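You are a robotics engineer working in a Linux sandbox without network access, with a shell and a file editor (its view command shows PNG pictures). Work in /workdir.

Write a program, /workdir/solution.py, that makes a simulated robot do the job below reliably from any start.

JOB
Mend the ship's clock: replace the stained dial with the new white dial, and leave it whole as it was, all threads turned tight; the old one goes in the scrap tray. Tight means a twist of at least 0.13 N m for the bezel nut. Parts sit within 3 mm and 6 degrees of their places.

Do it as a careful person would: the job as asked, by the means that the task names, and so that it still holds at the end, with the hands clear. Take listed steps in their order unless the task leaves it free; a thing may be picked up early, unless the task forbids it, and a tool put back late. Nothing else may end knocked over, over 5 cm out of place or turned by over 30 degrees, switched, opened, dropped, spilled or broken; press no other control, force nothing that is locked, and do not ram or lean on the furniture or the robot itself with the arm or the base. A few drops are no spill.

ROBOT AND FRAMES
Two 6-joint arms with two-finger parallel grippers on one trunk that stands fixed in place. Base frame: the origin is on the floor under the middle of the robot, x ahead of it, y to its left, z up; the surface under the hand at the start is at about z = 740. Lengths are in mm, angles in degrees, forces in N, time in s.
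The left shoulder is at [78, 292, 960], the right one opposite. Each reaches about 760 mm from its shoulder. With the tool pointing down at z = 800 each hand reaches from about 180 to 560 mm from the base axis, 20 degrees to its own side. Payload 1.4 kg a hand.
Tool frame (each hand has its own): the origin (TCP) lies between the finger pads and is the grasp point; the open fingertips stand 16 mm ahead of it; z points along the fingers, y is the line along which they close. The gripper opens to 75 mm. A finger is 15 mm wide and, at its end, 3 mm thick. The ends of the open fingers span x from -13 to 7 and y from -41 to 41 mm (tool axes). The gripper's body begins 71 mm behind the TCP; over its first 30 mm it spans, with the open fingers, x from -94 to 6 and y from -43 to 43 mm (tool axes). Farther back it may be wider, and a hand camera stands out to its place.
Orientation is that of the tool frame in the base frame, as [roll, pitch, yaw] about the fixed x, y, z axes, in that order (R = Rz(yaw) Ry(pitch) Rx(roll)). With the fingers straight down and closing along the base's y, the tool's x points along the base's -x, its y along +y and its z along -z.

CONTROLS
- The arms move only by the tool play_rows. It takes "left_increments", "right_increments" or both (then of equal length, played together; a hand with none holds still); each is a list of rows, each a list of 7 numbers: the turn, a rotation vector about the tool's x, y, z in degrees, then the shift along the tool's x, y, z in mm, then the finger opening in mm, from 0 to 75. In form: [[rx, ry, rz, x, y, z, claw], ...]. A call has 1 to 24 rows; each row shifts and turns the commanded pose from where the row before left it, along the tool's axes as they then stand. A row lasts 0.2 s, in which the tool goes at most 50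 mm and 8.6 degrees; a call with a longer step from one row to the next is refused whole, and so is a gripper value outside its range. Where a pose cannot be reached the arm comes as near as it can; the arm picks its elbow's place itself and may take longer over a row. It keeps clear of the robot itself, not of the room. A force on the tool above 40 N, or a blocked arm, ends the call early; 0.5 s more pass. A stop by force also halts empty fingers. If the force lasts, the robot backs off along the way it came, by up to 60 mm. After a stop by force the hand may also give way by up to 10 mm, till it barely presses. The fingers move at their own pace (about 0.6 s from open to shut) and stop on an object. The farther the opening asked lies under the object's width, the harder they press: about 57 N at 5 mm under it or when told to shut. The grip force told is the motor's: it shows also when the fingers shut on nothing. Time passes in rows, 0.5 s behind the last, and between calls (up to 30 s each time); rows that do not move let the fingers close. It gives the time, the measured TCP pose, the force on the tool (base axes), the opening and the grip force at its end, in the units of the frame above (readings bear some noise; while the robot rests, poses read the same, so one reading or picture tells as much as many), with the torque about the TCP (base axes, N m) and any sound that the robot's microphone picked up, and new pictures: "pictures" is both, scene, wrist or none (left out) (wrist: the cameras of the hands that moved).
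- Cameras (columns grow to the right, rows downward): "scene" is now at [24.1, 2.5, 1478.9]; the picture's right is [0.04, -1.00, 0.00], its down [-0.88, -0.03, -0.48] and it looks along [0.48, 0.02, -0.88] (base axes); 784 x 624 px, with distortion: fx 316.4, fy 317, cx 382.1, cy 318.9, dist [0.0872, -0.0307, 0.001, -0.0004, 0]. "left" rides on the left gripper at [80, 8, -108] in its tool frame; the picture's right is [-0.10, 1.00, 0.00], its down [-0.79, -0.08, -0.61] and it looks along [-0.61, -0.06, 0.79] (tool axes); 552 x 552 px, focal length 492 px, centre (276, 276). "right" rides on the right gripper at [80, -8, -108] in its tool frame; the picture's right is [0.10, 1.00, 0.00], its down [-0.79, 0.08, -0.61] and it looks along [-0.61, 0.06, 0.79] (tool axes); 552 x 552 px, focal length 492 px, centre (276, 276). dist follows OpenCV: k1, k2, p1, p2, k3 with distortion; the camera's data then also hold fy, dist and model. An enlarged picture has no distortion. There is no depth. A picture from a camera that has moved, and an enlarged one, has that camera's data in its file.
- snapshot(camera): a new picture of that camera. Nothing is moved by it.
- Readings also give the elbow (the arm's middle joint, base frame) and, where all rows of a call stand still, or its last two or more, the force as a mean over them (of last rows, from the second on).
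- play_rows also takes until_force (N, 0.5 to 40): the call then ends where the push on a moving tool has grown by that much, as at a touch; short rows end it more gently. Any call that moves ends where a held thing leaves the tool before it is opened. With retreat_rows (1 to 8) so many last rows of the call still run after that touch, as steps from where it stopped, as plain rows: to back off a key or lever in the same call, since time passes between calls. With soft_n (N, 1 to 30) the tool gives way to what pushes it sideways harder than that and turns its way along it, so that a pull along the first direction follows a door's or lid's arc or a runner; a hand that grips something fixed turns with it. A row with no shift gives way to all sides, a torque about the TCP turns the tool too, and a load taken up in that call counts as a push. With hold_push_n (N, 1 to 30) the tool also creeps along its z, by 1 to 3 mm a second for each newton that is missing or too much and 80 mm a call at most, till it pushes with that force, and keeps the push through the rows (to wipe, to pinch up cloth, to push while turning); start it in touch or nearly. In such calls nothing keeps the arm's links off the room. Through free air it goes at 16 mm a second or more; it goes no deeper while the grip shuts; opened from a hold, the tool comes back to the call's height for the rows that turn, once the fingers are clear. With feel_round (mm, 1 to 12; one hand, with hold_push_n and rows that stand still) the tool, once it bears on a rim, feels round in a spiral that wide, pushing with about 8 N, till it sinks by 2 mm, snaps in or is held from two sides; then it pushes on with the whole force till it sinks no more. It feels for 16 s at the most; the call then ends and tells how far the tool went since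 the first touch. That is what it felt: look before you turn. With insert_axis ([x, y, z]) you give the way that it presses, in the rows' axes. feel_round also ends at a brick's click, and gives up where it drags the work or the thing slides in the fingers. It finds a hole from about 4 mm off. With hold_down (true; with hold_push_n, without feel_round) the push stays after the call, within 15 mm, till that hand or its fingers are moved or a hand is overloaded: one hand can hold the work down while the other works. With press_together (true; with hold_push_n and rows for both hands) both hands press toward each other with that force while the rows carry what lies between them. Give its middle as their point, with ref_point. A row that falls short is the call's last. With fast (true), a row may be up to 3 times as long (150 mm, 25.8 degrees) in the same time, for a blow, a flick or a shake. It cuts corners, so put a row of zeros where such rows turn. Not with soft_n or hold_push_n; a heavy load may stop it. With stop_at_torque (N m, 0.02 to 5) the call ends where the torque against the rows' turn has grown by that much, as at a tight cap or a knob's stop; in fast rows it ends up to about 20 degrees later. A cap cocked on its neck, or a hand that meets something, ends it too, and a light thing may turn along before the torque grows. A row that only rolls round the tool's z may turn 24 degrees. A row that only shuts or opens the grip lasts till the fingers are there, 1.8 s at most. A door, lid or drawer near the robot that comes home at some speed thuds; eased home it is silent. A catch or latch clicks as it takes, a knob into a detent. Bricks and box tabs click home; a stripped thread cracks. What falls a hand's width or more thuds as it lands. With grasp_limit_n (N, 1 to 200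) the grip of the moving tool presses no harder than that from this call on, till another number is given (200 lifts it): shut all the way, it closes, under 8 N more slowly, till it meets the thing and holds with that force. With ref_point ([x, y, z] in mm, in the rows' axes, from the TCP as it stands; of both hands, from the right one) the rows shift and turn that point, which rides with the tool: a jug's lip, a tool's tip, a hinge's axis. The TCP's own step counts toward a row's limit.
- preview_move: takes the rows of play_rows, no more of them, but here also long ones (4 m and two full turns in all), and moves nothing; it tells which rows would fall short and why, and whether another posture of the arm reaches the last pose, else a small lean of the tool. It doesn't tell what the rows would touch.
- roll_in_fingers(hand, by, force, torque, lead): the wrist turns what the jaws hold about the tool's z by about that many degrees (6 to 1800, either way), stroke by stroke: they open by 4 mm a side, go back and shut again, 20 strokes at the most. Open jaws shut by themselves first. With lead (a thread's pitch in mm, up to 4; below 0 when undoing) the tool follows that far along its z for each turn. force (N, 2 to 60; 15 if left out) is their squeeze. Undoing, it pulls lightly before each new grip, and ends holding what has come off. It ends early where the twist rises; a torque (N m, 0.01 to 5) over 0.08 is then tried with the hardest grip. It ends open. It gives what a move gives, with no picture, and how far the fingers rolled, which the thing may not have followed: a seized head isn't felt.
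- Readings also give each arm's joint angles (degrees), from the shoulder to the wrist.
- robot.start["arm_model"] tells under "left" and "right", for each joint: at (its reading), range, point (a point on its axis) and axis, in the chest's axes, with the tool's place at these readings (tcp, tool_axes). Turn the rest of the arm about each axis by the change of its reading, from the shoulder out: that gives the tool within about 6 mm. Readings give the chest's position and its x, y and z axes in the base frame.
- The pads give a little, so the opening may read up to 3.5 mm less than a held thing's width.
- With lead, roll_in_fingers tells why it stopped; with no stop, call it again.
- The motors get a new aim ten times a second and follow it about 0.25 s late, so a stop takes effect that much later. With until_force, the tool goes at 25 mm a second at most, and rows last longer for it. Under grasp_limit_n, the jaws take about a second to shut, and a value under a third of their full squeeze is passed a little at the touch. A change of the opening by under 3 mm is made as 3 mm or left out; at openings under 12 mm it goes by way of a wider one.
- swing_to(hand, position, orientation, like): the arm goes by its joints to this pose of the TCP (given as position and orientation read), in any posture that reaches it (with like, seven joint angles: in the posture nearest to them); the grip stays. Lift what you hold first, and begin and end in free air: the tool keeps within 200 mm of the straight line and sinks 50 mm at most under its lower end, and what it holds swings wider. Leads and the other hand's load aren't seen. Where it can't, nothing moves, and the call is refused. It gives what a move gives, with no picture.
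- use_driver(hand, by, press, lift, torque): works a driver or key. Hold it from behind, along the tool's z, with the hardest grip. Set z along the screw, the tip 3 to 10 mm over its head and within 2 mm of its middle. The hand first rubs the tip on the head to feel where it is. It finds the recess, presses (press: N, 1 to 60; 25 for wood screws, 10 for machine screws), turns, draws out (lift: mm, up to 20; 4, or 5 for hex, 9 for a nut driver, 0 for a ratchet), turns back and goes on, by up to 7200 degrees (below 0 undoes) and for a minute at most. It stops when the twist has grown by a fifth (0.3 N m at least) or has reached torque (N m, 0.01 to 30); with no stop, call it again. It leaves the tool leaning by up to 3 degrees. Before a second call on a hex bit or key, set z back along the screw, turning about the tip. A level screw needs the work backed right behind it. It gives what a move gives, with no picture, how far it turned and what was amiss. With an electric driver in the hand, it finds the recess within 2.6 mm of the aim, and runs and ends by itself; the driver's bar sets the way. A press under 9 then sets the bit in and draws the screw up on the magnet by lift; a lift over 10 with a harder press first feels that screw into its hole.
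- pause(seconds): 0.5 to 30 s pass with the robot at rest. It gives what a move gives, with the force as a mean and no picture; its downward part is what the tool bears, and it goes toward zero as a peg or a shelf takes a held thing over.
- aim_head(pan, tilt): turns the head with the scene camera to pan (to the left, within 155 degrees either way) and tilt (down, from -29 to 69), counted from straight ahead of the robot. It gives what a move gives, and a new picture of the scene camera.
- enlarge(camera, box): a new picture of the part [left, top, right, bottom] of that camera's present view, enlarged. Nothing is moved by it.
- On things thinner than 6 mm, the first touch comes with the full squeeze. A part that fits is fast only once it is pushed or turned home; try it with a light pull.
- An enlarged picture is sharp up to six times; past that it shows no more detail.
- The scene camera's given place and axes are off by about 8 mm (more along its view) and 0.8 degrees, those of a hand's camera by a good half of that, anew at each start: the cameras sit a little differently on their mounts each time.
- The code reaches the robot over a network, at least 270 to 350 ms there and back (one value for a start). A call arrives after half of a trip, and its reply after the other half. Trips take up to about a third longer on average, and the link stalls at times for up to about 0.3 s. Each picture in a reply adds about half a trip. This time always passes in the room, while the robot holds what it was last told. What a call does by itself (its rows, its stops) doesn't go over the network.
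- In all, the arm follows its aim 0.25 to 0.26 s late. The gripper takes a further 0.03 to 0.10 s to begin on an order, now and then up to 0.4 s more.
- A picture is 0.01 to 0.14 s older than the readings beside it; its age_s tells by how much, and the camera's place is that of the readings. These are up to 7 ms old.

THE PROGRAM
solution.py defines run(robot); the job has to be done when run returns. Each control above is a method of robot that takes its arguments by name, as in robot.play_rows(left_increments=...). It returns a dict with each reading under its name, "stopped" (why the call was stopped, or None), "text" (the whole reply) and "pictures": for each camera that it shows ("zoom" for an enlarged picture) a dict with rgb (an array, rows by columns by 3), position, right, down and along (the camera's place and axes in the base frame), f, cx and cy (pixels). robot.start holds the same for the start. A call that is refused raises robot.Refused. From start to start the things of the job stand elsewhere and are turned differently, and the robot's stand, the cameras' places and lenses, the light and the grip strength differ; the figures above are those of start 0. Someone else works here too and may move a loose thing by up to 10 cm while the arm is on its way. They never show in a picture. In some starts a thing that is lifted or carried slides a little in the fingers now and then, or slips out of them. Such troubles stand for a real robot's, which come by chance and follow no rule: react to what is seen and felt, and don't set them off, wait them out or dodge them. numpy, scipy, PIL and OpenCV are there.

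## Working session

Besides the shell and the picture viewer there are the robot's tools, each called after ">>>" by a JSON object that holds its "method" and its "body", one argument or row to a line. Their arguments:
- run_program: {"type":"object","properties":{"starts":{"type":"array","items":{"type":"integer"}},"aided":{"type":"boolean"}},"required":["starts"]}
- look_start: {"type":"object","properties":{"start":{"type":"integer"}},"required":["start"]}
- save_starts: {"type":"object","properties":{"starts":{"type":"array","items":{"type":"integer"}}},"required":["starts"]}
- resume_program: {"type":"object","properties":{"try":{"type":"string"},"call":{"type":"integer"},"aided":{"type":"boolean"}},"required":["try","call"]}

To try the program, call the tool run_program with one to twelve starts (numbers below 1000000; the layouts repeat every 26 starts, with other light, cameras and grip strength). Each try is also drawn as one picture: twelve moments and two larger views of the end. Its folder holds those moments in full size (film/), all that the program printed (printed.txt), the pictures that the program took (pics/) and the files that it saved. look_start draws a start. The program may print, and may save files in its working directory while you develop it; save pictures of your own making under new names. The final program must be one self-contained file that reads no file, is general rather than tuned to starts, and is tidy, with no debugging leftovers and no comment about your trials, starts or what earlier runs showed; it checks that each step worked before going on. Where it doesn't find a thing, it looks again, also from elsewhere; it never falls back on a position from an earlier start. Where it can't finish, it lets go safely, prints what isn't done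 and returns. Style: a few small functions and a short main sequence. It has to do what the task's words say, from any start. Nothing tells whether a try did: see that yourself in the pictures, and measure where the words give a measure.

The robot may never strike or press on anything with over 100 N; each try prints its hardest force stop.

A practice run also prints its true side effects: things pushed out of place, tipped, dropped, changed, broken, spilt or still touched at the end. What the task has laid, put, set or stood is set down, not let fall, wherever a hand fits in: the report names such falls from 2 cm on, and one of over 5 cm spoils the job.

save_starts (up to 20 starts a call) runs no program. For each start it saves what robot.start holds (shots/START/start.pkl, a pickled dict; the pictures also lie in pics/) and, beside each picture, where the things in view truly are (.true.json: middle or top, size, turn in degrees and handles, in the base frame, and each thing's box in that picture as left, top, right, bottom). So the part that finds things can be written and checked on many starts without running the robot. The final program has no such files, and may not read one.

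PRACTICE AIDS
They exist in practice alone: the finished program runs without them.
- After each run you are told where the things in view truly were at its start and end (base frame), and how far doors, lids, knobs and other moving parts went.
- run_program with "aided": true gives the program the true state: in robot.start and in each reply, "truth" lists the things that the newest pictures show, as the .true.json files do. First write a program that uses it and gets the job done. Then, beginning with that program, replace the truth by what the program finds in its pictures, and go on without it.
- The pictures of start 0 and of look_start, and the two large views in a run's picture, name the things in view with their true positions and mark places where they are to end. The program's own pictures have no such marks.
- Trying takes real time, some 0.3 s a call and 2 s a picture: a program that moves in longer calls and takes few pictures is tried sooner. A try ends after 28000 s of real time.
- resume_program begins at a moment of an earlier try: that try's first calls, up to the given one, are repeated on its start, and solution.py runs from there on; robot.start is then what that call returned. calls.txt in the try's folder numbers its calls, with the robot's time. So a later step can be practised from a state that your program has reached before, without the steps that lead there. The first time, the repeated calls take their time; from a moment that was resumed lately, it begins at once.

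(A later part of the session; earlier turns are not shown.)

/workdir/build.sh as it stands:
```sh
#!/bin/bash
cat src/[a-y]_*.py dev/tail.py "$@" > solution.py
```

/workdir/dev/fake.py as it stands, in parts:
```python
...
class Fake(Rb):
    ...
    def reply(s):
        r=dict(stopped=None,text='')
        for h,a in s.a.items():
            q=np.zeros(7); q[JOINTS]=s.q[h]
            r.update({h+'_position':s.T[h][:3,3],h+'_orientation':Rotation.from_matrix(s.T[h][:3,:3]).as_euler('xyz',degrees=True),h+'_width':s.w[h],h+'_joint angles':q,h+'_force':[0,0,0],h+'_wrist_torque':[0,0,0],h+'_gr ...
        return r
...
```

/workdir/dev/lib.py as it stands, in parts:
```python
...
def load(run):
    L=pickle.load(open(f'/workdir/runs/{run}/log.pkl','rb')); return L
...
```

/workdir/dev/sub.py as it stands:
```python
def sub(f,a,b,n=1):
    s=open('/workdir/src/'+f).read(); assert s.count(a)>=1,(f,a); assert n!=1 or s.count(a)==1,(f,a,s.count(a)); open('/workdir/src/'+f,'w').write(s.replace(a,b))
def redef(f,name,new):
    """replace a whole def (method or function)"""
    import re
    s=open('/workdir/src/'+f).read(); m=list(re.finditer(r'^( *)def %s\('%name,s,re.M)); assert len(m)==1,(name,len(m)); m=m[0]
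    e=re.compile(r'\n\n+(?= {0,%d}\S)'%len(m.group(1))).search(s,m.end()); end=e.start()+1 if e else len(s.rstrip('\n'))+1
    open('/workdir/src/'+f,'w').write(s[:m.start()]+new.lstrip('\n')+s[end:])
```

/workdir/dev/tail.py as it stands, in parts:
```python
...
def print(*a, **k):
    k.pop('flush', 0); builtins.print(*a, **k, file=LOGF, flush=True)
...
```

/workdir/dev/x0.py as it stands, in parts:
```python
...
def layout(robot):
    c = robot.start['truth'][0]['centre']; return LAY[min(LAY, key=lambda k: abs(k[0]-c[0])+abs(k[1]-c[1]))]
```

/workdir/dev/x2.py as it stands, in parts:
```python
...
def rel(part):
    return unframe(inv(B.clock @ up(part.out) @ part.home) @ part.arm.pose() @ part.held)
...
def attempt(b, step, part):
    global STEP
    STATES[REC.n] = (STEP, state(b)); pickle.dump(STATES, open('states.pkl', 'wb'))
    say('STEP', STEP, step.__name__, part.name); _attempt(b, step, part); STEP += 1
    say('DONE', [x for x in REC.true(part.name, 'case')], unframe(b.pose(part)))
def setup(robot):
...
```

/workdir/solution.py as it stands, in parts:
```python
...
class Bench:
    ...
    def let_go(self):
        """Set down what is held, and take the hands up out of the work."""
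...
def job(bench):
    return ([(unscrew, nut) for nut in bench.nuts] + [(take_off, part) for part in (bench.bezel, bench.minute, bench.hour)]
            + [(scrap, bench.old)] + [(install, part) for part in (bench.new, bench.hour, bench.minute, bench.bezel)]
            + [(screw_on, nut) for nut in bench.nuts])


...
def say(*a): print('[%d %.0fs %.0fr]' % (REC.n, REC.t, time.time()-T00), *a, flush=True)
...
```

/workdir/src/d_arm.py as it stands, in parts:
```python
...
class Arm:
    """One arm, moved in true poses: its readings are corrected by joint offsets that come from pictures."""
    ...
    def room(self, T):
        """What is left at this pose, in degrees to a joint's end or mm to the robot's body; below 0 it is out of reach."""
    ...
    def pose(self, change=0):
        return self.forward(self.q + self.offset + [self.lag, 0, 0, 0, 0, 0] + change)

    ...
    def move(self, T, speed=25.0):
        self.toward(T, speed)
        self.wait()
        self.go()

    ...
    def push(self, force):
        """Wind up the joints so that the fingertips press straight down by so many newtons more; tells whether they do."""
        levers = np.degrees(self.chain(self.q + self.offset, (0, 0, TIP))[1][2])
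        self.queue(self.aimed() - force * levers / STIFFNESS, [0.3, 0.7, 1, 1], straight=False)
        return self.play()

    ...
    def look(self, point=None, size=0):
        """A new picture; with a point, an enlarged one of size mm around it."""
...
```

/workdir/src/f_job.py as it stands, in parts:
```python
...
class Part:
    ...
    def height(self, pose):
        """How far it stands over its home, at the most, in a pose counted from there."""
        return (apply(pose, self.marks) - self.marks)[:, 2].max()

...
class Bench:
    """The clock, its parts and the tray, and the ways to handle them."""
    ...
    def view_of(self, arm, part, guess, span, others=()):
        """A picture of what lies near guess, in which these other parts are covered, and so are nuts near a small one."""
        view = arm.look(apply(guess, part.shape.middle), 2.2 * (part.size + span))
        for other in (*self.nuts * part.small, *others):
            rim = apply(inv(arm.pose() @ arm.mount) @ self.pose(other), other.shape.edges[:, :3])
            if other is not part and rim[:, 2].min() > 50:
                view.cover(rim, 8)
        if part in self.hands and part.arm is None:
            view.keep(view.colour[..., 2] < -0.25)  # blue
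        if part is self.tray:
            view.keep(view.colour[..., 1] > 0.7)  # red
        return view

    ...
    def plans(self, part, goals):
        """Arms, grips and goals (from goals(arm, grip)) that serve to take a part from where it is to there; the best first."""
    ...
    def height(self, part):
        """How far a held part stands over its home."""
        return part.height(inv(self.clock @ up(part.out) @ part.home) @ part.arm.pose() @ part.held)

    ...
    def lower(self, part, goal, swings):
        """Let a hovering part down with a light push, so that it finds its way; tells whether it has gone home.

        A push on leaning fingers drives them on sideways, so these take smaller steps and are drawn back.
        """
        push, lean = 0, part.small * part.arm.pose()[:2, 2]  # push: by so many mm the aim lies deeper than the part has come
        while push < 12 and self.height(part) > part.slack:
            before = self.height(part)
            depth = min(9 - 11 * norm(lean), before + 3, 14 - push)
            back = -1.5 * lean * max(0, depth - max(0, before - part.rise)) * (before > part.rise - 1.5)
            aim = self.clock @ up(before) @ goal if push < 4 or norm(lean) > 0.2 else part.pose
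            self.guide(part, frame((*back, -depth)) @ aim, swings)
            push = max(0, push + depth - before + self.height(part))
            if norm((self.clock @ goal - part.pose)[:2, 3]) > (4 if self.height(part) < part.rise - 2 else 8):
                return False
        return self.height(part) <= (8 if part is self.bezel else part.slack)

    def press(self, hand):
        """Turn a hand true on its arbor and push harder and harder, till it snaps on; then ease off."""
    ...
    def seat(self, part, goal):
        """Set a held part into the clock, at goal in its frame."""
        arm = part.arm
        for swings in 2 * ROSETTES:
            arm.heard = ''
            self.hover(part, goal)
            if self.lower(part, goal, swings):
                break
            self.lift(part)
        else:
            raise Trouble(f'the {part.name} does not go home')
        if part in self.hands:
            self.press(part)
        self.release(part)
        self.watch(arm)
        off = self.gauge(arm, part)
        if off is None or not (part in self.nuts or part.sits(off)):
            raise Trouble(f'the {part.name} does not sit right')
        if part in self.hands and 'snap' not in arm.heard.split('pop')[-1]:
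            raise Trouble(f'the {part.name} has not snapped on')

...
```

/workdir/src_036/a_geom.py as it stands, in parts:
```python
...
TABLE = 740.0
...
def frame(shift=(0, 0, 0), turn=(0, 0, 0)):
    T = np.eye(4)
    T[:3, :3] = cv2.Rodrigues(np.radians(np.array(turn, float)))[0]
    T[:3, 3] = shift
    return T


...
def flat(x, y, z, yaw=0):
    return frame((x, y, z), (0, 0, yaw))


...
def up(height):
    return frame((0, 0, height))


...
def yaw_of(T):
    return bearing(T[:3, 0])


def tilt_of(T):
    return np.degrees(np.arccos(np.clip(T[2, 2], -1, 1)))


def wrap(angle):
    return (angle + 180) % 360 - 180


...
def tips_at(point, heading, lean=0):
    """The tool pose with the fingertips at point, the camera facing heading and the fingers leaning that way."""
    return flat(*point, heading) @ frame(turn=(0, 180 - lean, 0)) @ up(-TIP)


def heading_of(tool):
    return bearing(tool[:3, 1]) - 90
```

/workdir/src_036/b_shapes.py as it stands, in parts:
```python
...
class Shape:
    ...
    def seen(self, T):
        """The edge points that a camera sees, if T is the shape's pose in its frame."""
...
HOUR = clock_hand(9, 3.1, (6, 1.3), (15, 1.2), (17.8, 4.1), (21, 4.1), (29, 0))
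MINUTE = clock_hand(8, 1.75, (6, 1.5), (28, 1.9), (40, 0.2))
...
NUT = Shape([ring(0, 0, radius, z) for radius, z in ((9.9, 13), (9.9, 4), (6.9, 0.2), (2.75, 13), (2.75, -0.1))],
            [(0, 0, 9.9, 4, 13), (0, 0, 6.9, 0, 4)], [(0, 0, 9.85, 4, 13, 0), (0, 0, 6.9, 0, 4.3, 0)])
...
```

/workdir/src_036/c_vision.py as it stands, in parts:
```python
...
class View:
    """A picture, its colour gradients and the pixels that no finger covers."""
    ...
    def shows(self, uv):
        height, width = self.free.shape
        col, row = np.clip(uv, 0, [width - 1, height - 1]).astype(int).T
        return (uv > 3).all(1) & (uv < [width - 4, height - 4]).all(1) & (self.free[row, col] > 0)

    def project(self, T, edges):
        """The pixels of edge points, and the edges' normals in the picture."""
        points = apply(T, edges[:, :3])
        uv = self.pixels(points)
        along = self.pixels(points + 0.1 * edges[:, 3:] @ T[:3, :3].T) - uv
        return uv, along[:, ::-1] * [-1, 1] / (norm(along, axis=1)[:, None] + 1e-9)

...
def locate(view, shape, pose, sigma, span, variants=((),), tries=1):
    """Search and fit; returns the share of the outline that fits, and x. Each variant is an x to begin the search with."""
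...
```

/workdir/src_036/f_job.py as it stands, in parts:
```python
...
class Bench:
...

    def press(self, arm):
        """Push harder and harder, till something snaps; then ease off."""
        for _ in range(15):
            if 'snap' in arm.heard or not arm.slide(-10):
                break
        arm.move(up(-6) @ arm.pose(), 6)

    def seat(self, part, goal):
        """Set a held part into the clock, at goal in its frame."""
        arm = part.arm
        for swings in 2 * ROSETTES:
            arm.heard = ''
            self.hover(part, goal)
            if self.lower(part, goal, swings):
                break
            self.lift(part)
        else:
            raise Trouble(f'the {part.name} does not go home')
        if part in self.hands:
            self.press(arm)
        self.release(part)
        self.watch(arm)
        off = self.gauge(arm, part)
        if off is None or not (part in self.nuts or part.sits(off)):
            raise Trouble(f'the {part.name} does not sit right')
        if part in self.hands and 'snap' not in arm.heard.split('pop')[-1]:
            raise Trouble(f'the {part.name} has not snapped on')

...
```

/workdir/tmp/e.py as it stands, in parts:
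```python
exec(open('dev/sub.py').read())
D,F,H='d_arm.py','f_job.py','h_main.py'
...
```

View /workdir/tmp/a.png

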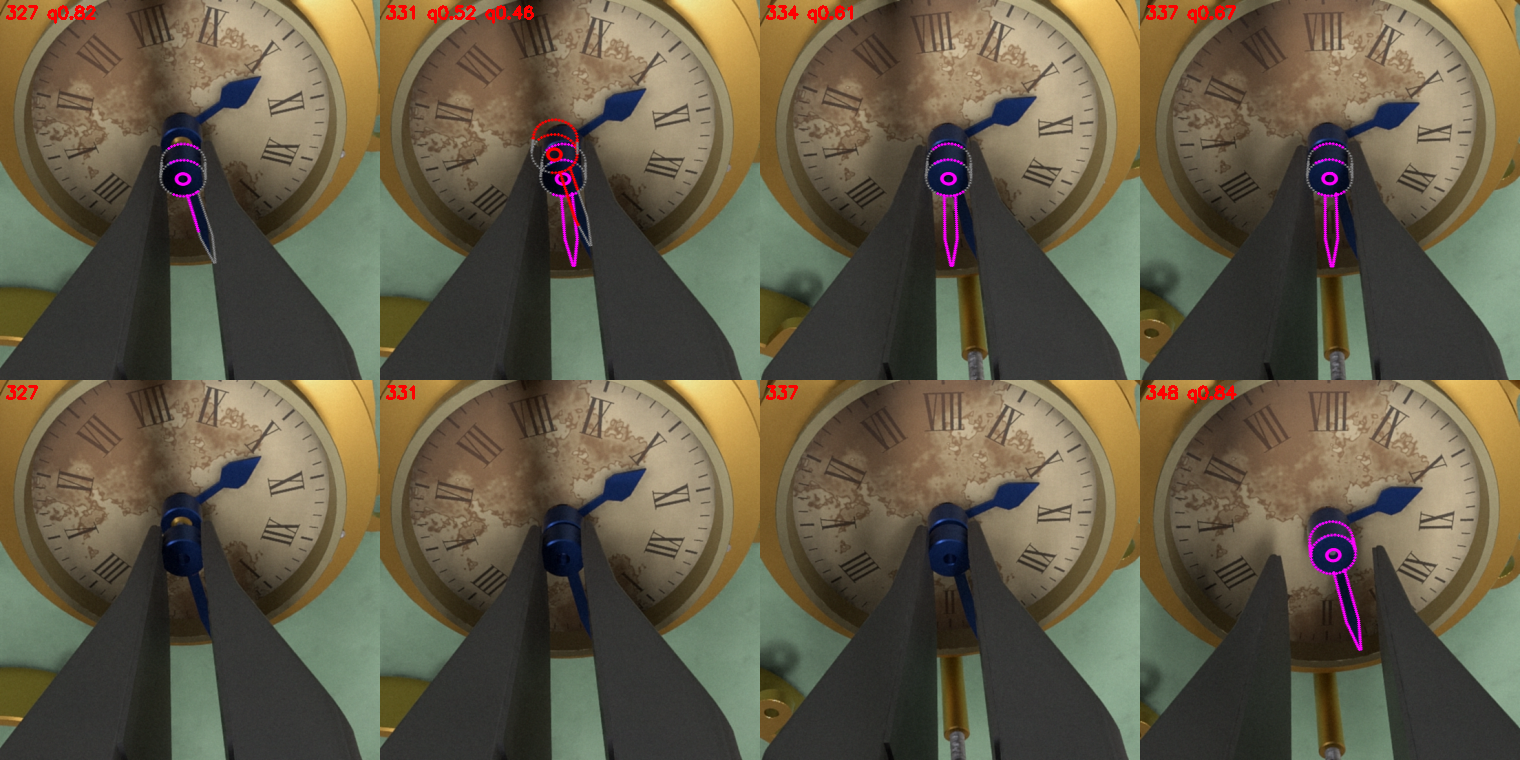

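```bash
cd /workdir && grep -h -E "by_hub.*=|hub = " src_02*/f_job.py dev/*.py | sort | uniq -c | cut -c1-200; cat > dev/blade.py <<'E'
import pickle,glob,re,types,sys
exec(''.join(open(f).read() for f in sorted(glob.glob('src/[a-y]_*.py'))))
np.set_printoptions(precision=2,suppress=True,linewidth=200)
st,log,F=pickle.load(open('runs/038_start148/log.pkl','rb'))
rb=types.SimpleNamespace(start=st)
for side in ('left','right'):
    a=Arm(rb,side); a.width=11.5
    rb.snapshot=lambda camera:st
    v=a.look()
    for name,sh in (('hour',HOUR),('minute',MINUTE)):
      for lean in (0,16):
        o=[]
        for off in (-20,-15,-10,-5,0,5,10,15,20,180):
            T=inv(a.mount)@inv(tips_at((0,0,lean/12),off,lean)); E=sh.seen(T); E=E[norm(E[:,:2],axis=1)>7]
            o.append('%d:%.2f'%(off,v.shows(v.project(T,E)[0]).mean()))
        print(side,name,lean,*o)
      o=[]
      for off in (160,170,180,190,200):
            T=inv(a.mount)@inv(tips_at((0,0,0),off,0)); E=sh.seen(T); E=E[norm(E[:,:2],axis=1)>7]
            o.append('%d:%.2f'%(off,v.shows(v.project(T,E)[0]).mean()))
      print('    ',*o)
E
python dev/blade.py
```

```text
      7     by_hub, by_knurl = [(0, 0, 0, a) for a in (-10, 10, 170, 190)], [(0, 0, 0, a) for a in range(0, 360, 20)]
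      1     by_hub, by_knurl = [(0, 0, 2.5, a) for a in (0, 180)], [(0, 0, 4, a) for a in range(0, 360, 20)]
left hour 0 -20:0.18 -15:0.33 -10:0.46 -5:0.64 0:0.82 5:0.84 10:0.66 15:0.46 20:0.34 180:1.00
left hour 16 -20:0.12 -15:0.29 -10:0.38 -5:0.56 0:0.77 5:0.84 10:0.61 15:0.40 20:0.30 180:1.00
     160:0.98 170:1.00 180:1.00 190:1.00 200:1.00
left minute 0 -20:0.06 -15:0.14 -10:0.28 -5:0.55 0:1.00 5:1.00 10:0.58 15:0.29 20:0.14 180:1.00
left minute 16 -20:0.03 -15:0.10 -10:0.23 -5:0.46 0:1.00 5:1.00 10:0.64 15:0.29 20:0.11 180:1.00
     160:0.97 170:1.00 180:1.00 190:1.00 200:1.00
right hour 0 -20:0.36 -15:0.54 -10:0.71 -5:0.88 0:0.80 5:0.62 10:0.45 15:0.32 20:0.14 180:1.00
right hour 16 -20:0.33 -15:0.47 -10:0.68 -5:0.89 0:0.77 5:0.53 10:0.38 15:0.27 20:0.10 180:1.00
     160:1.00 170:1.00 180:1.00 190:1.00 200:1.00
right minute 0 -20:0.17 -15:0.36 -10:0.67 -5:1.00 0:1.00 5:0.51 10:0.28 15:0.14 20:0.06 180:1.00
right minute 16 -20:0.14 -15:0.30 -10:0.75 -5:1.00 0:1.00 5:0.45 10:0.21 15:0.08 20:0.01 180:1.00
     160:0.97 170:1.00 180:1.00 190:1.00 200:0.97
```

```bash
cd /workdir && cat > dev/hubs.py <<'E'
import pickle,glob,re,types,sys
exec(''.join(open(f).read() for f in sorted(glob.glob('src/[a-y]_*.py'))))
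st,log,F=pickle.load(open('runs/038_start148/log.pkl','rb'))
b=Bench(types.SimpleNamespace(start=st)); b.table=types.SimpleNamespace(hit_by=lambda p:False)
for p in (b.bezel,b.old,*b.nuts): p.pose=flat(1500,0,TABLE)
L=[(380,77,-106),(487,65,-110),(390,77,-51),(390,44,-43),(324,-9,-130),(368,-29,-115),(273,100,-96),(362,-40,-114),(373,98,-56),(407,48,-48),(367,73,-91),(319,55,-63),(440,74,-71),(452,47,-89),(269,45,-61),(321,9,-76),(494,72,-94),(489,79,-141),(434,115,-110),(399,22,-122),(435,73,-26),(452,8,-100),(370,48,-74),(353,31,-122)]
b.minute.pose=flat(1500,0,TABLE)
for k,(x,y,a) in enumerate(L):
    b.clock=flat(x,y,TABLE,a)@flat(0,-4,0); o=[]
    for part in b.hands:
        part.pose=None
        for offs in ((-10,10,170,190),(0,170,180,190),(0,180)):
            part.places=[(0,0,0,h) for h in offs]
            arm,grip,_=next(b.plans(part,lambda arm,grip:[b.pose(part)]))
            T=b.pose(part)@grip
            o.append('%s%4.0f l%2.0f r%2.0f'%(arm.side[0],wrap(heading_of(grip)),180-tilt_of(T),arm.room(T)))
        o.append('||')
    b.minute.pose=flat(1500,0,TABLE)
    print('%2d'%k,' | '.join(o))
E
python dev/hubs.py
```

```text
Traceback (most recent call last):
  File "/workdir/dev/hubs.py", line 14, in <module>
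    arm,grip,_=next(b.plans(part,lambda arm,grip:[b.pose(part)]))
               ~~~~^^^^^^^^^^^^^^^^^^^^^^^^^^^^^^^^^^^^^^^^^^^^^^
  File "<string>", line 1059, in plans
  File "<string>", line 1047, in allows
  File "<string>", line 1041, in obstacles
  File "<string>", line 798, in pose
ValueError: matmul: Input operand 1 does not have enough dimensions (has 0, gufunc core with signature (n?,k),(k,m?)->(n?,m?) requires 1)
```

```bash
cd /workdir && sed -i 's/for p in (b.bezel,b.old,\*b.nuts)/for p in (b.bezel,b.old,b.tray,*b.nuts)/' dev/hubs.py && python dev/hubs.py
```

```text
 0 l -10 l 0 r41 | l   0 l 0 r42 | l   0 l 0 r42 | || | l  10 l 0 r36 | l   0 l 0 r37 | l   0 l 0 r37 | ||
 1 l  10 l 0 r15 | l-170 l 0 r17 | l   0 l 8 r19 | || | l  10 l 8 r18 | l   0 l 8 r18 | l   0 l 8 r18 | ||
 2 l-170 l 0 r36 | l-170 l 0 r36 | l-180 l 0 r37 | || | l -10 l 0 r33 | l   0 l 0 r33 | l   0 l 0 r33 | ||
 3 l-170 l 0 r29 | l-170 l 0 r29 | l-180 l 0 r31 | || | l -10 l 0 r28 | l   0 l 0 r28 | l   0 l 0 r28 | ||
 4 r  10 l 0 r35 | r   0 l 0 r36 | r   0 l 0 r36 | || | r 170 l 0 r35 | r 170 l 0 r35 | r-180 l 0 r35 | ||
 5 r  10 l 0 r30 | r   0 l 0 r31 | r   0 l 0 r31 | || | r 170 l 0 r33 | r 170 l 0 r33 | r-180 l 0 r34 | ||
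 6 r  10 l 0 r16 | r   0 l 0 r17 | r   0 l 0 r17 | || | l  10 l 0 r44 | l   0 l 0 r48 | l   0 l 0 r48 | ||
 7 r  10 l 0 r34 | r   0 l 0 r34 | r   0 l 0 r34 | || | r 170 l 0 r36 | r 170 l 0 r36 | r-180 l 0 r37 | ||
 8 l-170 l 0 r41 | l-170 l 0 r41 | l-180 l 0 r42 | || | l -10 l 0 r38 | l   0 l 0 r38 | l   0 l 0 r38 | ||
 9 l-170 l 0 r27 | l-170 l 0 r27 | l-180 l 0 r28 | || | l -10 l 0 r24 | l   0 l 0 r25 | l   0 l 0 r25 | ||
10 l-170 l 0 r43 | l-170 l 0 r43 | l-180 l 0 r35 | || | l  10 l 0 r37 | l   0 l 0 r37 | l   0 l 0 r37 | ||
11 l-170 l 0 r43 | l-170 l 0 r43 | l-180 l 0 r44 | || | l -10 l 0 r40 | l   0 l 0 r40 | l   0 l 0 r40 | ||
12 l-170 l 0 r28 | l-170 l 0 r28 | l-180 l 0 r30 | || | l  10 l 0 r20 | l   0 l 0 r20 | l   0 l 0 r20 | ||
13 l -10 l 0 r24 | l-170 l 0 r25 | l   0 l 0 r26 | || | l  10 l 8 r24 | l   0 l 8 r24 | l   0 l 8 r24 | ||
14 r -10 l 0 r33 | r   0 l 0 r34 | r   0 l 0 r34 | || | l -10 l 0 r33 | l   0 l 0 r23 | l   0 l 0 r23 | ||
15 r -10 l 0 r33 | r   0 l 0 r33 | r   0 l 0 r33 | || | l -10 l 0 r35 | l   0 l 0 r35 | l   0 l 0 r35 | ||
16 l  10 l 0 r19 | l   0 l 0 r16 | l   0 l 0 r16 | || | l  10 l 8 r16 | l   0 l 8 r16 | l   0 l 8 r16 | ||
17 l -10 l 8 r19 | l   0 l 8 r20 | l   0 l 8 r20 | || | l  10 l 0 r16 | l   0 l 0 r19 | l   0 l 0 r19 | ||
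18 l -10 l 0 r33 | l   0 l 0 r35 | l   0 l 0 r35 | || | l  10 l 0 r32 | l   0 l 0 r33 | l   0 l 0 r33 | ||
19 l -10 l 0 r27 | l   0 l 0 r29 | l   0 l 0 r29 | || | l  10 l 0 r25 | l   0 l 0 r27 | l   0 l 0 r27 | ||
20 l-170 l 0 r22 | l-170 l 0 r22 | l-180 l 0 r23 | || | l -10 l 0 r22 | l   0 l 0 r23 | l   0 l 0 r23 | ||
21 l-170 l 0 r19 | l   0 l 0 r17 | l   0 l 0 r17 | || | r  10 l 0 r17 | r   0 l 0 r14 | r   0 l 0 r14 | ||
22 l-170 l 0 r38 | l-170 l 0 r38 | l-180 l 0 r39 | || | l  10 l 0 r33 | l   0 l 0 r33 | l   0 l 0 r33 | ||
23 l -10 l 0 r39 | l   0 l 0 r40 | l   0 l 0 r40 | || | l  10 l 0 r36 | l   0 l 0 r36 | l   0 l 0 r36 | ||
```

```bash
cd /workdir && cat > dev/blue3.py <<'E'
import pickle,glob,re,types,sys
exec(''.join(open(f).read() for f in sorted(glob.glob('src/[a-y]_*.py'))))
np.set_printoptions(precision=1,suppress=True,linewidth=200)
R=[]
for d in sorted(glob.glob('runs/034*/log.pkl')+glob.glob('runs/038*/log.pkl')+glob.glob('runs/025*/log.pkl')):
    st,log,F=pickle.load(open(d,'rb'))[:3]
    for f in F:
        if len(f['sigma'])!=6 or abs(f['sigma'][3]-0.1)>1e-6: continue
        sh=min((HOUR,MINUTE,NUT),key=lambda s:abs(len(s.seen(f['T']))-len(f['uv'])))
        if sh is NUT or len(sh.seen(f['T']))!=len(f['uv']): continue
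        p=list(log[f['n']-1][2]['pictures'].values())[0]; p=dict(p,rgb=cv2.imdecode(p['rgb'],1)); out=[]
        for keep in (0,1):
            v=View(p); v.free=cv2.imdecode(f['free'],0)
            if keep: v.keep(v.colour[...,2]<-0.25)
            q,x=locate(v,sh,lambda x:f['T0']@frame(x[1:4],(*x[4:],0))@flat(0,0,0,x[0]),f['sigma'],6,[(t,) for t in (5 if sh is HOUR else 3.66)*np.arange(-6,7)],4); out.append((q,x))
        R.append((out[0][0],out[1][0]))
        if abs(out[0][0]-out[1][0])>0.1 or abs(out[0][1]-out[1][1]).max()>1.5: print(d[5:-8],f['n'],'%.2f'%out[0][0],out[0][1],'| %.2f'%out[1][0],out[1][1])
R=np.array(R); print(len(R),np.percentile(R,[1,5,25,50],axis=0).round(2).tolist())
E
timeout 560 python dev/blue3.py | tail -40
```

```text
038_start148 179 0.62 [-14.6  -0.5  -0.   -0.   -0.4  -0.3] | 0.67 [ 0.6 -0.5  0.  -0.  -0.3 -0.6]
038_start148 331 0.53 [-14.2   0.    0.    0.    0.    0.5] | 0.79 [-0.3  0.   0.1 -0.   0.1  0.5]
038_start148 334 0.61 [-3.5 -0.1 -0.  -0.  -0.1  0.2] | 0.93 [ 9.3 -0.1  0.1 -0.   0.2  0.5]
038_start148 337 0.66 [-0.4 -0.  -0.  -0.  -0.1 -0.2] | 0.92 [13. -0.  0. -0. -0. -0.]
038_start148 477 0.58 [ 0.3  0.  -0.  -0.   0.   0.5] | 0.89 [10.2  0.  -0.  -0.   0.   0.4]
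351 [[0.61, 0.66], [0.7, 0.71], [0.8, 0.8], [0.85, 0.85]]
```

```bash
cd /workdir && python - <<'E'
exec(open('dev/sub.py').read())
sub('f_job.py',"if part in self.hands and part.arm is None:","if part in self.hands:")
sub('f_job.py',"for a in (-10, 10, 170, 190)]","for a in (0, 170, 180, 190)]")
redef('f_job.py','press','''    def press(self, arm):
        """Push harder and harder, till something snaps; then ease off."""
        for force in [3] * 11 + [10]:
            if 'snap' in arm.heard or not arm.push(force):
                break
        arm.move(up(-6) @ arm.pose(), 6)
''')
sub('f_job.py',"            self.press(part)\n","            self.press(arm)\n")
sub('f_job.py',"        return self.height(part) <= (8 if part is self.bezel else part.slack)\n","""        askew = part in self.hands and abs(yaw_of(inv(self.clock @ goal) @ part.pose)) > 3
        return self.height(part) <= (8 if part is self.bezel else part.slack) and not askew
""")
E
diff -r src_036 src | grep -E "^[<>]" | cut -c1-150; grep -h -E "lower (hour|minute) hand -> True" runs/0[23]*/log.txt | sed -E 's/.*rel\[([^]]*)\].*/\1/' | awk '{print ($6<0?-$6:$6)}' | sort -n | tail -14 | tr '\n' ' '; grep -h -E "lower (hour|minute) hand -> True" runs/0[23]*/log.txt | wc -l
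```

```text
> STIFFNESS = np.array([1400, 1400, 1400, 175, 175, 175])  # of the joints, in N mm a degree
>         return self.play()
> 
>     def push(self, force):
>         """Wind up the joints so that the fingertips press straight down by so many newtons more; tells whether they do."""
>         levers = np.degrees(self.chain(self.q + self.offset, (0, 0, TIP))[1][2])
>         self.queue(self.aimed() - force * levers / STIFFNESS, [0.3, 0.7, 1, 1], straight=False)
<     by_hub, by_knurl = [(0, 0, 0, a) for a in (-10, 10, 170, 190)], [(0, 0, 0, a) for a in range(0, 360, 20)]
>     by_hub, by_knurl = [(0, 0, 0, a) for a in (0, 170, 180, 190)], [(0, 0, 0, a) for a in range(0, 360, 20)]
<         if part in self.hands and part.arm is None:
>         if part in self.hands:
<         return self.height(part) <= (8 if part is self.bezel else part.slack)
>         askew = part in self.hands and abs(yaw_of(inv(self.clock @ goal) @ part.pose)) > 3
>         return self.height(part) <= (8 if part is self.bezel else part.slack) and not askew
<         for _ in range(15):
<             if 'snap' in arm.heard or not arm.slide(-10):
>         for force in [3] * 11 + [10]:
>             if 'snap' in arm.heard or not arm.push(force):
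>     if part in bench.hands and part.pose is None:  # it has to be gripped anew from the mat, clear of the dial
>         put_aside(bench, part)
1. 1.06 1.06 1.07 1.08 1.3 1.33 1.47 1.65 5.52 9.87 11.11 15.97 18.51 131
```

```bash
cd /workdir && cat > dev/x11.py <<'E'
_play2 = Arm.play
def play2(self, **k):
    import sys
    ok = _play2(self, **k); names = [sys._getframe(i).f_code.co_name for i in (1, 2, 3)]
    if 'push' in names:
        p = next(p for p in B.parts if p.arm is self); say('  press rows 4', rel(p), 'h=%.1f' % B.height(p), 'F', self.reply[self.side+'_force'], 'T', self.reply[self.side+'_wrist_torque'])
    return ok
Arm.play = play2
E
cat > dev/x12.py <<'E'
TODO = {}; MODE = [None]
_seat, _press = Bench.seat, Bench.press
def seat(b, part, goal):
    MODE[0] = m = TODO[part].pop(0) if TODO.get(part) else None; say('VARIANT', str(m))
    _seat(b, part, goal @ flat(0, 0, 0, m) if isinstance(m, int) else goal)
def press(b, arm):
    if MODE[0] == 'weak': return
    if MODE[0] == 'full':
        for force in [3] * 11 + [10]:
            if not arm.push(force): break
        arm.move(up(-6) @ arm.pose(), 6); say('press full'); return
    _press(b, arm)
Bench.seat, Bench.press = seat, press
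def main(robot):
    k = layout(robot); b = setup(robot)
    TODO[b.hour], TODO[b.minute] = [([9, 'full'], ['weak']), (['weak'], [-9, 'full']), ([-14], ['weak', 'full']), (['weak', 'full'], [14])][k % 4]
    try:
        for step, part in job(b)[:6] + job(b)[8:10]: attempt(b, step, part)
        say('ALL DONE'); builtins.print('ALL DONE')
    except Trouble as e: say('GAVE UP', e); builtins.print('GAVE UP', e); b.let_go()
E
./build.sh dev/x0.py dev/x2.py dev/x11.py dev/x12.py && python -c "import ast;ast.parse(open('solution.py').read())"
```

```text
(no output)
```

>>> {"method": "run_program", "body": {
  "starts": [73,148,153,69,42,58,56,63],
  "aided": true
}}

```text
start 73: the program ran to its end; ended at 1100 s after 461 calls; force stops 0; side effects: sc minute is still touched; picture: runs/039_start73/film.png
truly, at the start (base frame, mm): clock case middle [452.0, 8.0, 783.0], turned -100.0 degrees; white dial middle [241.0, 155.0, 745.0], turned -107.0 degrees; glazed bezel middle [437.0, 11.0, 800.0], turned -100.0 degrees; hour hand middle [454.0, 17.0, 792.0], turned -100.0 degrees; minute hand middle [452.0, -7.0, 800.0], turned -100.0 degrees; bezel nut middle [471.0, -58.0, 822.0], turned -100.0 degrees; bezel nut middle [493.0, 63.0, 822.0], turned -100.0 degrees; bezel nut middle [377.0, 22.0, 822.0], turned -100.0 degrees; stained dial middle [449.0, 9.0, 789.0], turned -100.0 degrees; scrap tray top [430.0, -232.0, 744.0], turned -90.0 degrees; scrap tray middle [430.0, -232.0, 748.0], turned -90.0 degrees; red lock knob middle [288.0, 472.0, 746.0], turned -90.0 degrees; steel clamp nut middle [230.0, 472.0, 747.0], turned -90.0 degrees; rest saddle middle [367.0, 474.0, 759.0], turned -90.0 degrees; tailstock middle [458.0,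 469.0, 780.0], turned -90.0 degrees; ship clock leaflet middle [704.0, 29.0, 873.0], turned -87.0 degrees
truly, at the end (base frame, mm): clock case middle [452.0, 8.0, 783.0], turned -101.0 degrees; white dial middle [241.0, 155.0, 745.0], turned -107.0 degrees; glazed bezel middle [479.0, 208.0, 756.0], turned -165.0 degrees; hour hand middle [453.0, 17.0, 792.0], turned -100.0 degrees; minute hand middle [451.0, -6.0, 800.0], turned -100.0 degrees; bezel nut middle [410.0, -105.0, 746.0], turned 69.0 degrees; bezel nut middle [373.0, 112.0, 746.0], turned 77.0 degrees; bezel nut middle [326.0, 20.0, 746.0], turned 15.0 degrees; stained dial middle [448.0, 9.0, 789.0], turned -101.0 degrees; scrap tray middle [430.0, -232.0, 748.0], turned -90.0 degrees; ship clock leaflet middle [704.0, 29.0, 873.0], turned -87.0 degrees; red lock knob middle [288.0, 472.0, 746.0], turned -90.0 degrees; steel clamp nut middle [230.0, 472.0, 747.0], turned -90.0 degrees; rest saddle middle [367.0, 474.0, 759.0], turned -90.0 degrees; tail runner middle [300.0, 582.0, 766.0], turned -90.0 degrees; tailstock middle [458.0, 469.0, 780.0], turned -90.0 degrees
ALL DONE
calls 461 sim 1099.1 real 1465

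start 148: the program ran to its end; ended at 920 s after 416 calls; force stops 1, the hardest at 41 N; side effects: none; picture: runs/039_start148/film.png
truly, at the start (base frame, mm): clock case middle [434.0, 115.0, 783.0], turned -110.0 degrees; white dial middle [387.0, 320.0, 745.0], turned 74.0 degrees; glazed bezel middle [420.0, 121.0, 800.0], turned -110.0 degrees; hour hand middle [437.0, 124.0, 792.0], turned -110.0 degrees; minute hand middle [431.0, 101.0, 800.0], turned -110.0 degrees; bezel nut middle [441.0, 47.0, 822.0], turned -110.0 degrees; bezel nut middle [484.0, 163.0, 822.0], turned -110.0 degrees; bezel nut middle [362.0, 142.0, 822.0], turned -110.0 degrees; stained dial middle [431.0, 117.0, 789.0], turned -110.0 degrees; scrap tray middle [480.0, -182.0, 748.0], turned -90.0 degrees; red lock knob middle [338.0, 522.0, 746.0], turned -90.0 degrees; steel clamp nut middle [280.0, 522.0, 747.0], turned -90.0 degrees; rest saddle middle [417.0, 524.0, 759.0], turned -90.0 degrees; tailstock middle [508.0, 519.0, 780.0], turned -90.0 degrees; ship clock leaflet middle [729.0, 104.0, 873.0], turned -86.0 degrees
truly, at the end (base frame, mm): clock case middle [434.0, 116.0, 783.0], turned -110.0 degrees; white dial middle [387.0, 320.0, 745.0], turned 74.0 degrees; glazed bezel middle [315.0, -48.0, 756.0], turned -97.0 degrees; hour hand middle [437.0, 124.0, 792.0], turned -110.0 degrees; minute hand middle [432.0, 102.0, 800.0], turned -107.0 degrees; bezel nut middle [308.0, 87.0, 746.0], turned 59.0 degrees; bezel nut middle [448.0, 244.0, 746.0], turned 74.0 degrees; bezel nut middle [314.0, 162.0, 746.0], turned 154.0 degrees; stained dial middle [431.0, 117.0, 789.0], turned -111.0 degrees; scrap tray top [480.0, -182.0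, 744.0], turned -90.0 degrees; ship clock leaflet middle [729.0, 104.0, 873.0], turned -86.0 degrees; scrap tray middle [480.0, -182.0, 748.0], turned -90.0 degrees; rest saddle middle [417.0, 524.0, 759.0], turned -90.0 degrees; red lock knob middle [338.0, 522.0, 746.0], turned -90.0 degrees; tailstock middle [508.0, 519.0, 780.0], turned -90.0 degrees; steel clamp nut middle [280.0, 522.0, 747.0], turned -90.0 degrees
ALL DONE
calls 416 sim 917.6 real 1133

start 153: the program ran to its end; ended at 1037 s after 459 calls; force stops 0; side effects: none; picture: runs/039_start153/film.png
truly, at the start (base frame, mm): clock case middle [353.0, 31.0, 783.0], turned -122.0 degrees; white dial middle [440.0, 262.0, 745.0], turned 176.0 degrees; glazed bezel middle [340.0, 39.0, 800.0], turned -122.0 degrees; hour hand middle [358.0, 39.0, 792.0], turned -122.0 degrees; minute hand middle [347.0, 18.0, 800.0], turned -122.0 degrees; bezel nut middle [346.0, -37.0, 822.0], turned -122.0 degrees; bezel nut middle [411.0, 67.0, 822.0], turned -122.0 degrees; bezel nut middle [288.0, 72.0, 822.0], turned -122.0 degrees; stained dial middle [350.0, 33.0, 789.0], turned -122.0 degrees; scrap tray top [480.0, -182.0, 744.0], turned -90.0 degrees; scrap tray middle [480.0, -182.0, 748.0], turned -90.0 degrees; steel clamp nut middle [280.0, 522.0, 747.0], turned -90.0 degrees; red lock knob middle [338.0, 522.0, 746.0], turned -90.0 degrees; ship clock leaflet middle [708.0, 44.0, 873.0], turned -87.0 degrees; rest saddle middle [417.0, 524.0, 759.0], turned -90.0 degrees
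truly, at the end (base frame, mm): clock case middle [353.0, 32.0, 783.0], turned -122.0 degrees; white dial middle [440.0, 262.0, 745.0], turned 176.0 degrees; glazed bezel middle [312.0, 179.0, 756.0], turned -66.0 degrees; hour hand middle [358.0, 39.0, 792.0], turned -122.0 degrees; minute hand middle [347.0, 18.0, 800.0], turned -120.0 degrees; bezel nut middle [351.0, -89.0, 746.0], turned 20.0 degrees; bezel nut middle [445.0, 125.0, 746.0], turned 63.0 degrees; stained dial middle [350.0, 34.0, 789.0], turned -123.0 degrees; scrap tray top [480.0, -182.0, 744.0], turned -90.0 degrees; scrap tray middle [480.0, -182.0, 748.0], turned -90.0 degrees; ship clock leaflet middle [708.0, 44.0, 873.0], turned -87.0 degrees
ALL DONE
calls 459 sim 1034.8 real 1222

start 69: the program ran to its end; ended at 1015 s after 447 calls; force stops 0; side effects: none; picture: runs/039_start69/film.png
truly, at the start (base frame, mm): clock case middle [489.0, 79.0, 783.0], turned -141.0 degrees; white dial middle [480.0, 332.0, 745.0], turned -134.0 degrees; glazed bezel middle [479.0, 91.0, 800.0], turned -141.0 degrees; hour hand middle [495.0, 85.0, 792.0], turned -141.0 degrees; minute hand middle [479.0, 68.0, 800.0], turned -141.0 degrees; bezel nut middle [459.0, 17.0, 822.0], turned -141.0 degrees; bezel nut middle [555.0, 94.0, 822.0], turned -141.0 degrees; bezel nut middle [441.0, 139.0, 822.0], turned -141.0 degrees; stained dial middle [486.0, 82.0, 789.0], turned -141.0 degrees; scrap tray top [530.0, -182.0, 744.0], turned -90.0 degrees; scrap tray middle [530.0, -182.0, 748.0], turned -90.0 degrees
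truly, at the end (base frame, mm): clock case middle [489.0, 79.0, 783.0], turned -141.0 degrees; white dial middle [570.0, 366.0, 745.0], turned -134.0 degrees; glazed bezel middle [371.0, 219.0, 756.0], turned -59.0 degrees; hour hand middle [496.0, 85.0, 792.0], turned -142.0 degrees; minute hand middle [480.0, 69.0, 800.0], turned -140.0 degrees; bezel nut middle [389.0, 13.0, 746.0], turned 30.0 degrees; bezel nut middle [362.0, 97.0, 746.0], turned 139.0 degrees; bezel nut middle [349.0, 45.0, 746.0], turned 26.0 degrees; stained dial middle [487.0, 82.0, 789.0], turned -140.0 degrees; scrap tray top [530.0, -182.0, 744.0], turned -90.0 degrees; ship clock leaflet middle [747.0, 59.0, 873.0], turned -83.0 degrees; scrap tray middle [530.0, -182.0, 748.0], turned -90.0 degrees
ALL DONE
calls 447 sim 1012.9 real 1288

start 42: the program ran to its end; ended at 1043 s after 439 calls; force stops 0; side effects: sc minute is still touched; picture: runs/039_start42/film.png
truly, at the start (base frame, mm): clock case middle [494.0, 72.0, 783.0], turned -94.0 degrees; white dial middle [503.0, 300.0, 745.0], turned -66.0 degrees; glazed bezel middle [479.0, 73.0, 800.0], turned -94.0 degrees; hour hand middle [495.0, 81.0, 792.0], turned -94.0 degrees; minute hand middle [495.0, 57.0, 800.0], turned -94.0 degrees; bezel nut middle [520.0, 9.0, 822.0], turned -94.0 degrees; bezel nut middle [528.0, 131.0, 822.0], turned -94.0 degrees; bezel nut middle [418.0, 77.0, 822.0], turned -94.0 degrees; stained dial middle [490.0, 72.0, 789.0], turned -94.0 degrees; scrap tray top [530.0, -182.0, 744.0], turned -90.0 degrees; scrap tray middle [530.0, -182.0, 748.0], turned -90.0 degrees; steel clamp nut middle [330.0, 522.0, 747.0], turned -90.0 degrees
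truly, at the end (base frame, mm): clock case middle [493.0, 72.0, 783.0], turned -94.0 degrees; white dial middle [503.0, 300.0, 745.0], turned -66.0 degrees; glazed bezel middle [369.0, 224.0, 756.0], turned -150.0 degrees; hour hand middle [494.0, 80.0, 792.0], turned -94.0 degrees; minute hand middle [495.0, 57.0, 800.0], turned -92.0 degrees; bezel nut middle [382.0, 16.0, 746.0], turned 0.0 degrees; bezel nut middle [347.0, 55.0, 746.0], turned 62.0 degrees; bezel nut middle [318.0, 91.0, 746.0], turned 76.0 degrees; stained dial middle [490.0, 72.0, 789.0], turned -95.0 degrees; scrap tray top [530.0, -182.0, 744.0], turned -90.0 degrees; scrap tray middle [530.0, -182.0, 748.0], turned -90.0 degrees; ship clock leaflet middle [805.0, 161.0, 873.0], turned -91.0 degrees
ALL DONE
calls 439 sim 1041.2 real 1248

start 58: the program ran to its end; ended at 1199 s after 521 calls; force stops 0; side effects: none; picture: runs/039_start58/film.png
truly, at the start (base frame, mm): clock case middle [273.0, 100.0, 783.0], turned -96.0 degrees; white dial middle [399.0, -74.0, 745.0], turned 17.0 degrees; glazed bezel middle [258.0, 102.0, 800.0], turned -96.0 degrees; hour hand middle [274.0, 109.0, 792.0], turned -96.0 degrees; minute hand middle [273.0, 86.0, 800.0], turned -96.0 degrees; bezel nut middle [296.0, 36.0, 822.0], turned -96.0 degrees; bezel nut middle [309.0, 158.0, 822.0], turned -96.0 degrees; bezel nut middle [197.0, 109.0, 822.0], turned -96.0 degrees; stained dial middle [269.0, 101.0, 789.0], turned -96.0 degrees; scrap tray top [430.0, -232.0, 744.0], turned -90.0 degrees; scrap tray middle [430.0, -232.0, 748.0], turned -90.0 degrees; red lock knob middle [288.0, 472.0, 746.0], turned -90.0 degrees; rest saddle middle [367.0, 474.0, 759.0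], turned -90.0 degrees; steel clamp nut middle [230.0, 472.0, 747.0], turned -90.0 degrees; tailstock middle [458.0, 469.0, 780.0], turned -90.0 degrees; tail runner middle [300.0, 582.0, 766.0], turned -90.0 degrees
truly, at the end (base frame, mm): clock case middle [272.0, 100.0, 783.0], turned -96.0 degrees; white dial middle [399.0, -74.0, 745.0], turned 17.0 degrees; hour hand middle [273.0, 109.0, 792.0], turned -96.0 degrees; minute hand middle [273.0, 85.0, 800.0], turned -95.0 degrees; bezel nut middle [314.0, -18.0, 746.0], turned 79.0 degrees; bezel nut middle [386.0, 44.0, 746.0], turned -36.0 degrees; stained dial middle [269.0, 100.0, 789.0], turned -96.0 degrees; scrap tray top [430.0, -232.0, 744.0], turned -90.0 degrees; scrap tray middle [430.0, -232.0, 748.0], turned -90.0 degrees; ship clock leaflet middle [679.0, 44.0, 873.0], turned -79.0 degrees
ALL DONE
calls 521 sim 1196.6 real 1573

start 56: the program ran to its end; ended at 1123 s after 480 calls; force stops 0; side effects: none; picture: runs/039_start56/film.png
truly, at the start (base frame, mm): clock case middle [324.0, -9.0, 783.0], turned -130.0 degrees; white dial middle [431.0, 179.0, 745.0], turned -179.0 degrees; glazed bezel middle [313.0, 0.0, 800.0], turned -130.0 degrees; hour hand middle [330.0, -3.0, 792.0], turned -130.0 degrees; minute hand middle [317.0, -22.0, 800.0], turned -130.0 degrees; bezel nut middle [308.0, -76.0, 822.0], turned -130.0 degrees; bezel nut middle [387.0, 18.0, 822.0], turned -130.0 degrees; bezel nut middle [266.0, 40.0, 822.0], turned -130.0 degrees; stained dial middle [322.0, -7.0, 789.0], turned -130.0 degrees; scrap tray top [480.0, -232.0, 744.0], turned -90.0 degrees; scrap tray middle [480.0, -232.0, 748.0], turned -90.0 degrees; steel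 clamp nut middle [280.0, 472.0, 747.0], turned -90.0 degrees; red lock knob middle [338.0, 472.0, 746.0], turned -90.0 degrees; rest saddle middle [417.0, 474.0, 759.0], turned -90.0 degrees
truly, at the end (base frame, mm): clock case middle [324.0, -9.0, 783.0], turned -130.0 degrees; white dial middle [431.0, 179.0, 745.0], turned -179.0 degrees; glazed bezel middle [311.0, -171.0, 756.0], turned -141.0 degrees; hour hand middle [330.0, -3.0, 792.0], turned -130.0 degrees; minute hand middle [317.0, -22.0, 800.0], turned -129.0 degrees; bezel nut middle [420.0, -96.0, 746.0], turned 36.0 degrees; bezel nut middle [364.0, 111.0, 746.0], turned 48.0 degrees; bezel nut middle [307.0, 122.0, 746.0], turned 86.0 degrees; stained dial middle [322.0, -7.0, 789.0], turned -130.0 degrees; steel clamp nut middle [280.0, 472.0, 747.0], turned -90.0 degrees; red lock knob middle [338.0, 472.0, 746.0], turned -90.0 degrees; scrap tray middle [480.0, -232.0, 748.0], turned -90.0 degrees; rest saddle middle [417.0, 474.0, 759.0], turned -90.0 degrees; tail runner middle [350.0, 582.0, 766.0], turned -90.0 degrees; tailstock middle [508.0, 469.0, 780.0], turned -90.0 degrees; black drill chuck middle [278.0, 687.0, 766.0], turned 10.0 degrees
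ALL DONE
calls 480 sim 1121.5 real 1363

start 63: the program ran to its end; ended at 1096 s after 468 calls; force stops 1, the hardest at 41 N; side effects: none; picture: runs/039_start63/film.png
truly, at the start (base frame, mm): clock case middle [319.0, 55.0, 783.0], turned -63.0 degrees; white dial middle [438.0, 275.0, 745.0], turned -23.0 degrees; glazed bezel middle [305.0, 48.0, 800.0], turned -63.0 degrees; hour hand middle [315.0, 63.0, 792.0], turned -63.0 degrees; minute hand middle [327.0, 43.0, 800.0], turned -63.0 degrees; bezel nut middle [373.0, 14.0, 822.0], turned -63.0 degrees; bezel nut middle [318.0, 124.0, 822.0], turned -63.0 degrees; bezel nut middle [250.0, 21.0, 822.0], turned -63.0 degrees; stained dial middle [315.0, 54.0, 789.0], turned -63.0 degrees; scrap tray top [430.0, -182.0, 744.0], turned -90.0 degrees; scrap tray middle [430.0, -182.0, 748.0], turned -90.0 degrees; ship clock leaflet middle [703.0, 135.0, 873.0], turned -94.0 degrees; red lock knob middle [288.0, 522.0, 746.0], turned -90.0 degrees; rest saddle middle [366.0, 524.0, 759.0], turned -90.0 degrees; tailstock middle [458.0, 519.0, 780.0], turned -90.0 degrees
truly, at the end (base frame, mm): clock case middle [318.0, 56.0, 783.0], turned -63.0 degrees; white dial middle [438.0, 275.0, 745.0], turned -23.0 degrees; glazed bezel middle [483.0, 128.0, 756.0], turned -20.0 degrees; hour hand middle [314.0, 63.0, 791.0], turned -64.0 degrees; minute hand middle [327.0, 44.0, 800.0], turned -62.0 degrees; bezel nut middle [314.0, 179.0, 746.0], turned 157.0 degrees; bezel nut middle [360.0, 198.0, 746.0], turned 114.0 degrees; bezel nut middle [316.0, -65.0, 746.0], turned 114.0 degrees; stained dial middle [315.0, 54.0, 789.0], turned -62.0 degrees; scrap tray top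 [430.0, -182.0, 744.0], turned -90.0 degrees; scrap tray middle [430.0, -182.0, 748.0], turned -90.0 degrees; ship clock leaflet middle [703.0, 135.0, 873.0], turned -94.0 degrees
ALL DONE
calls 468 sim 1093.5 real 1344
```

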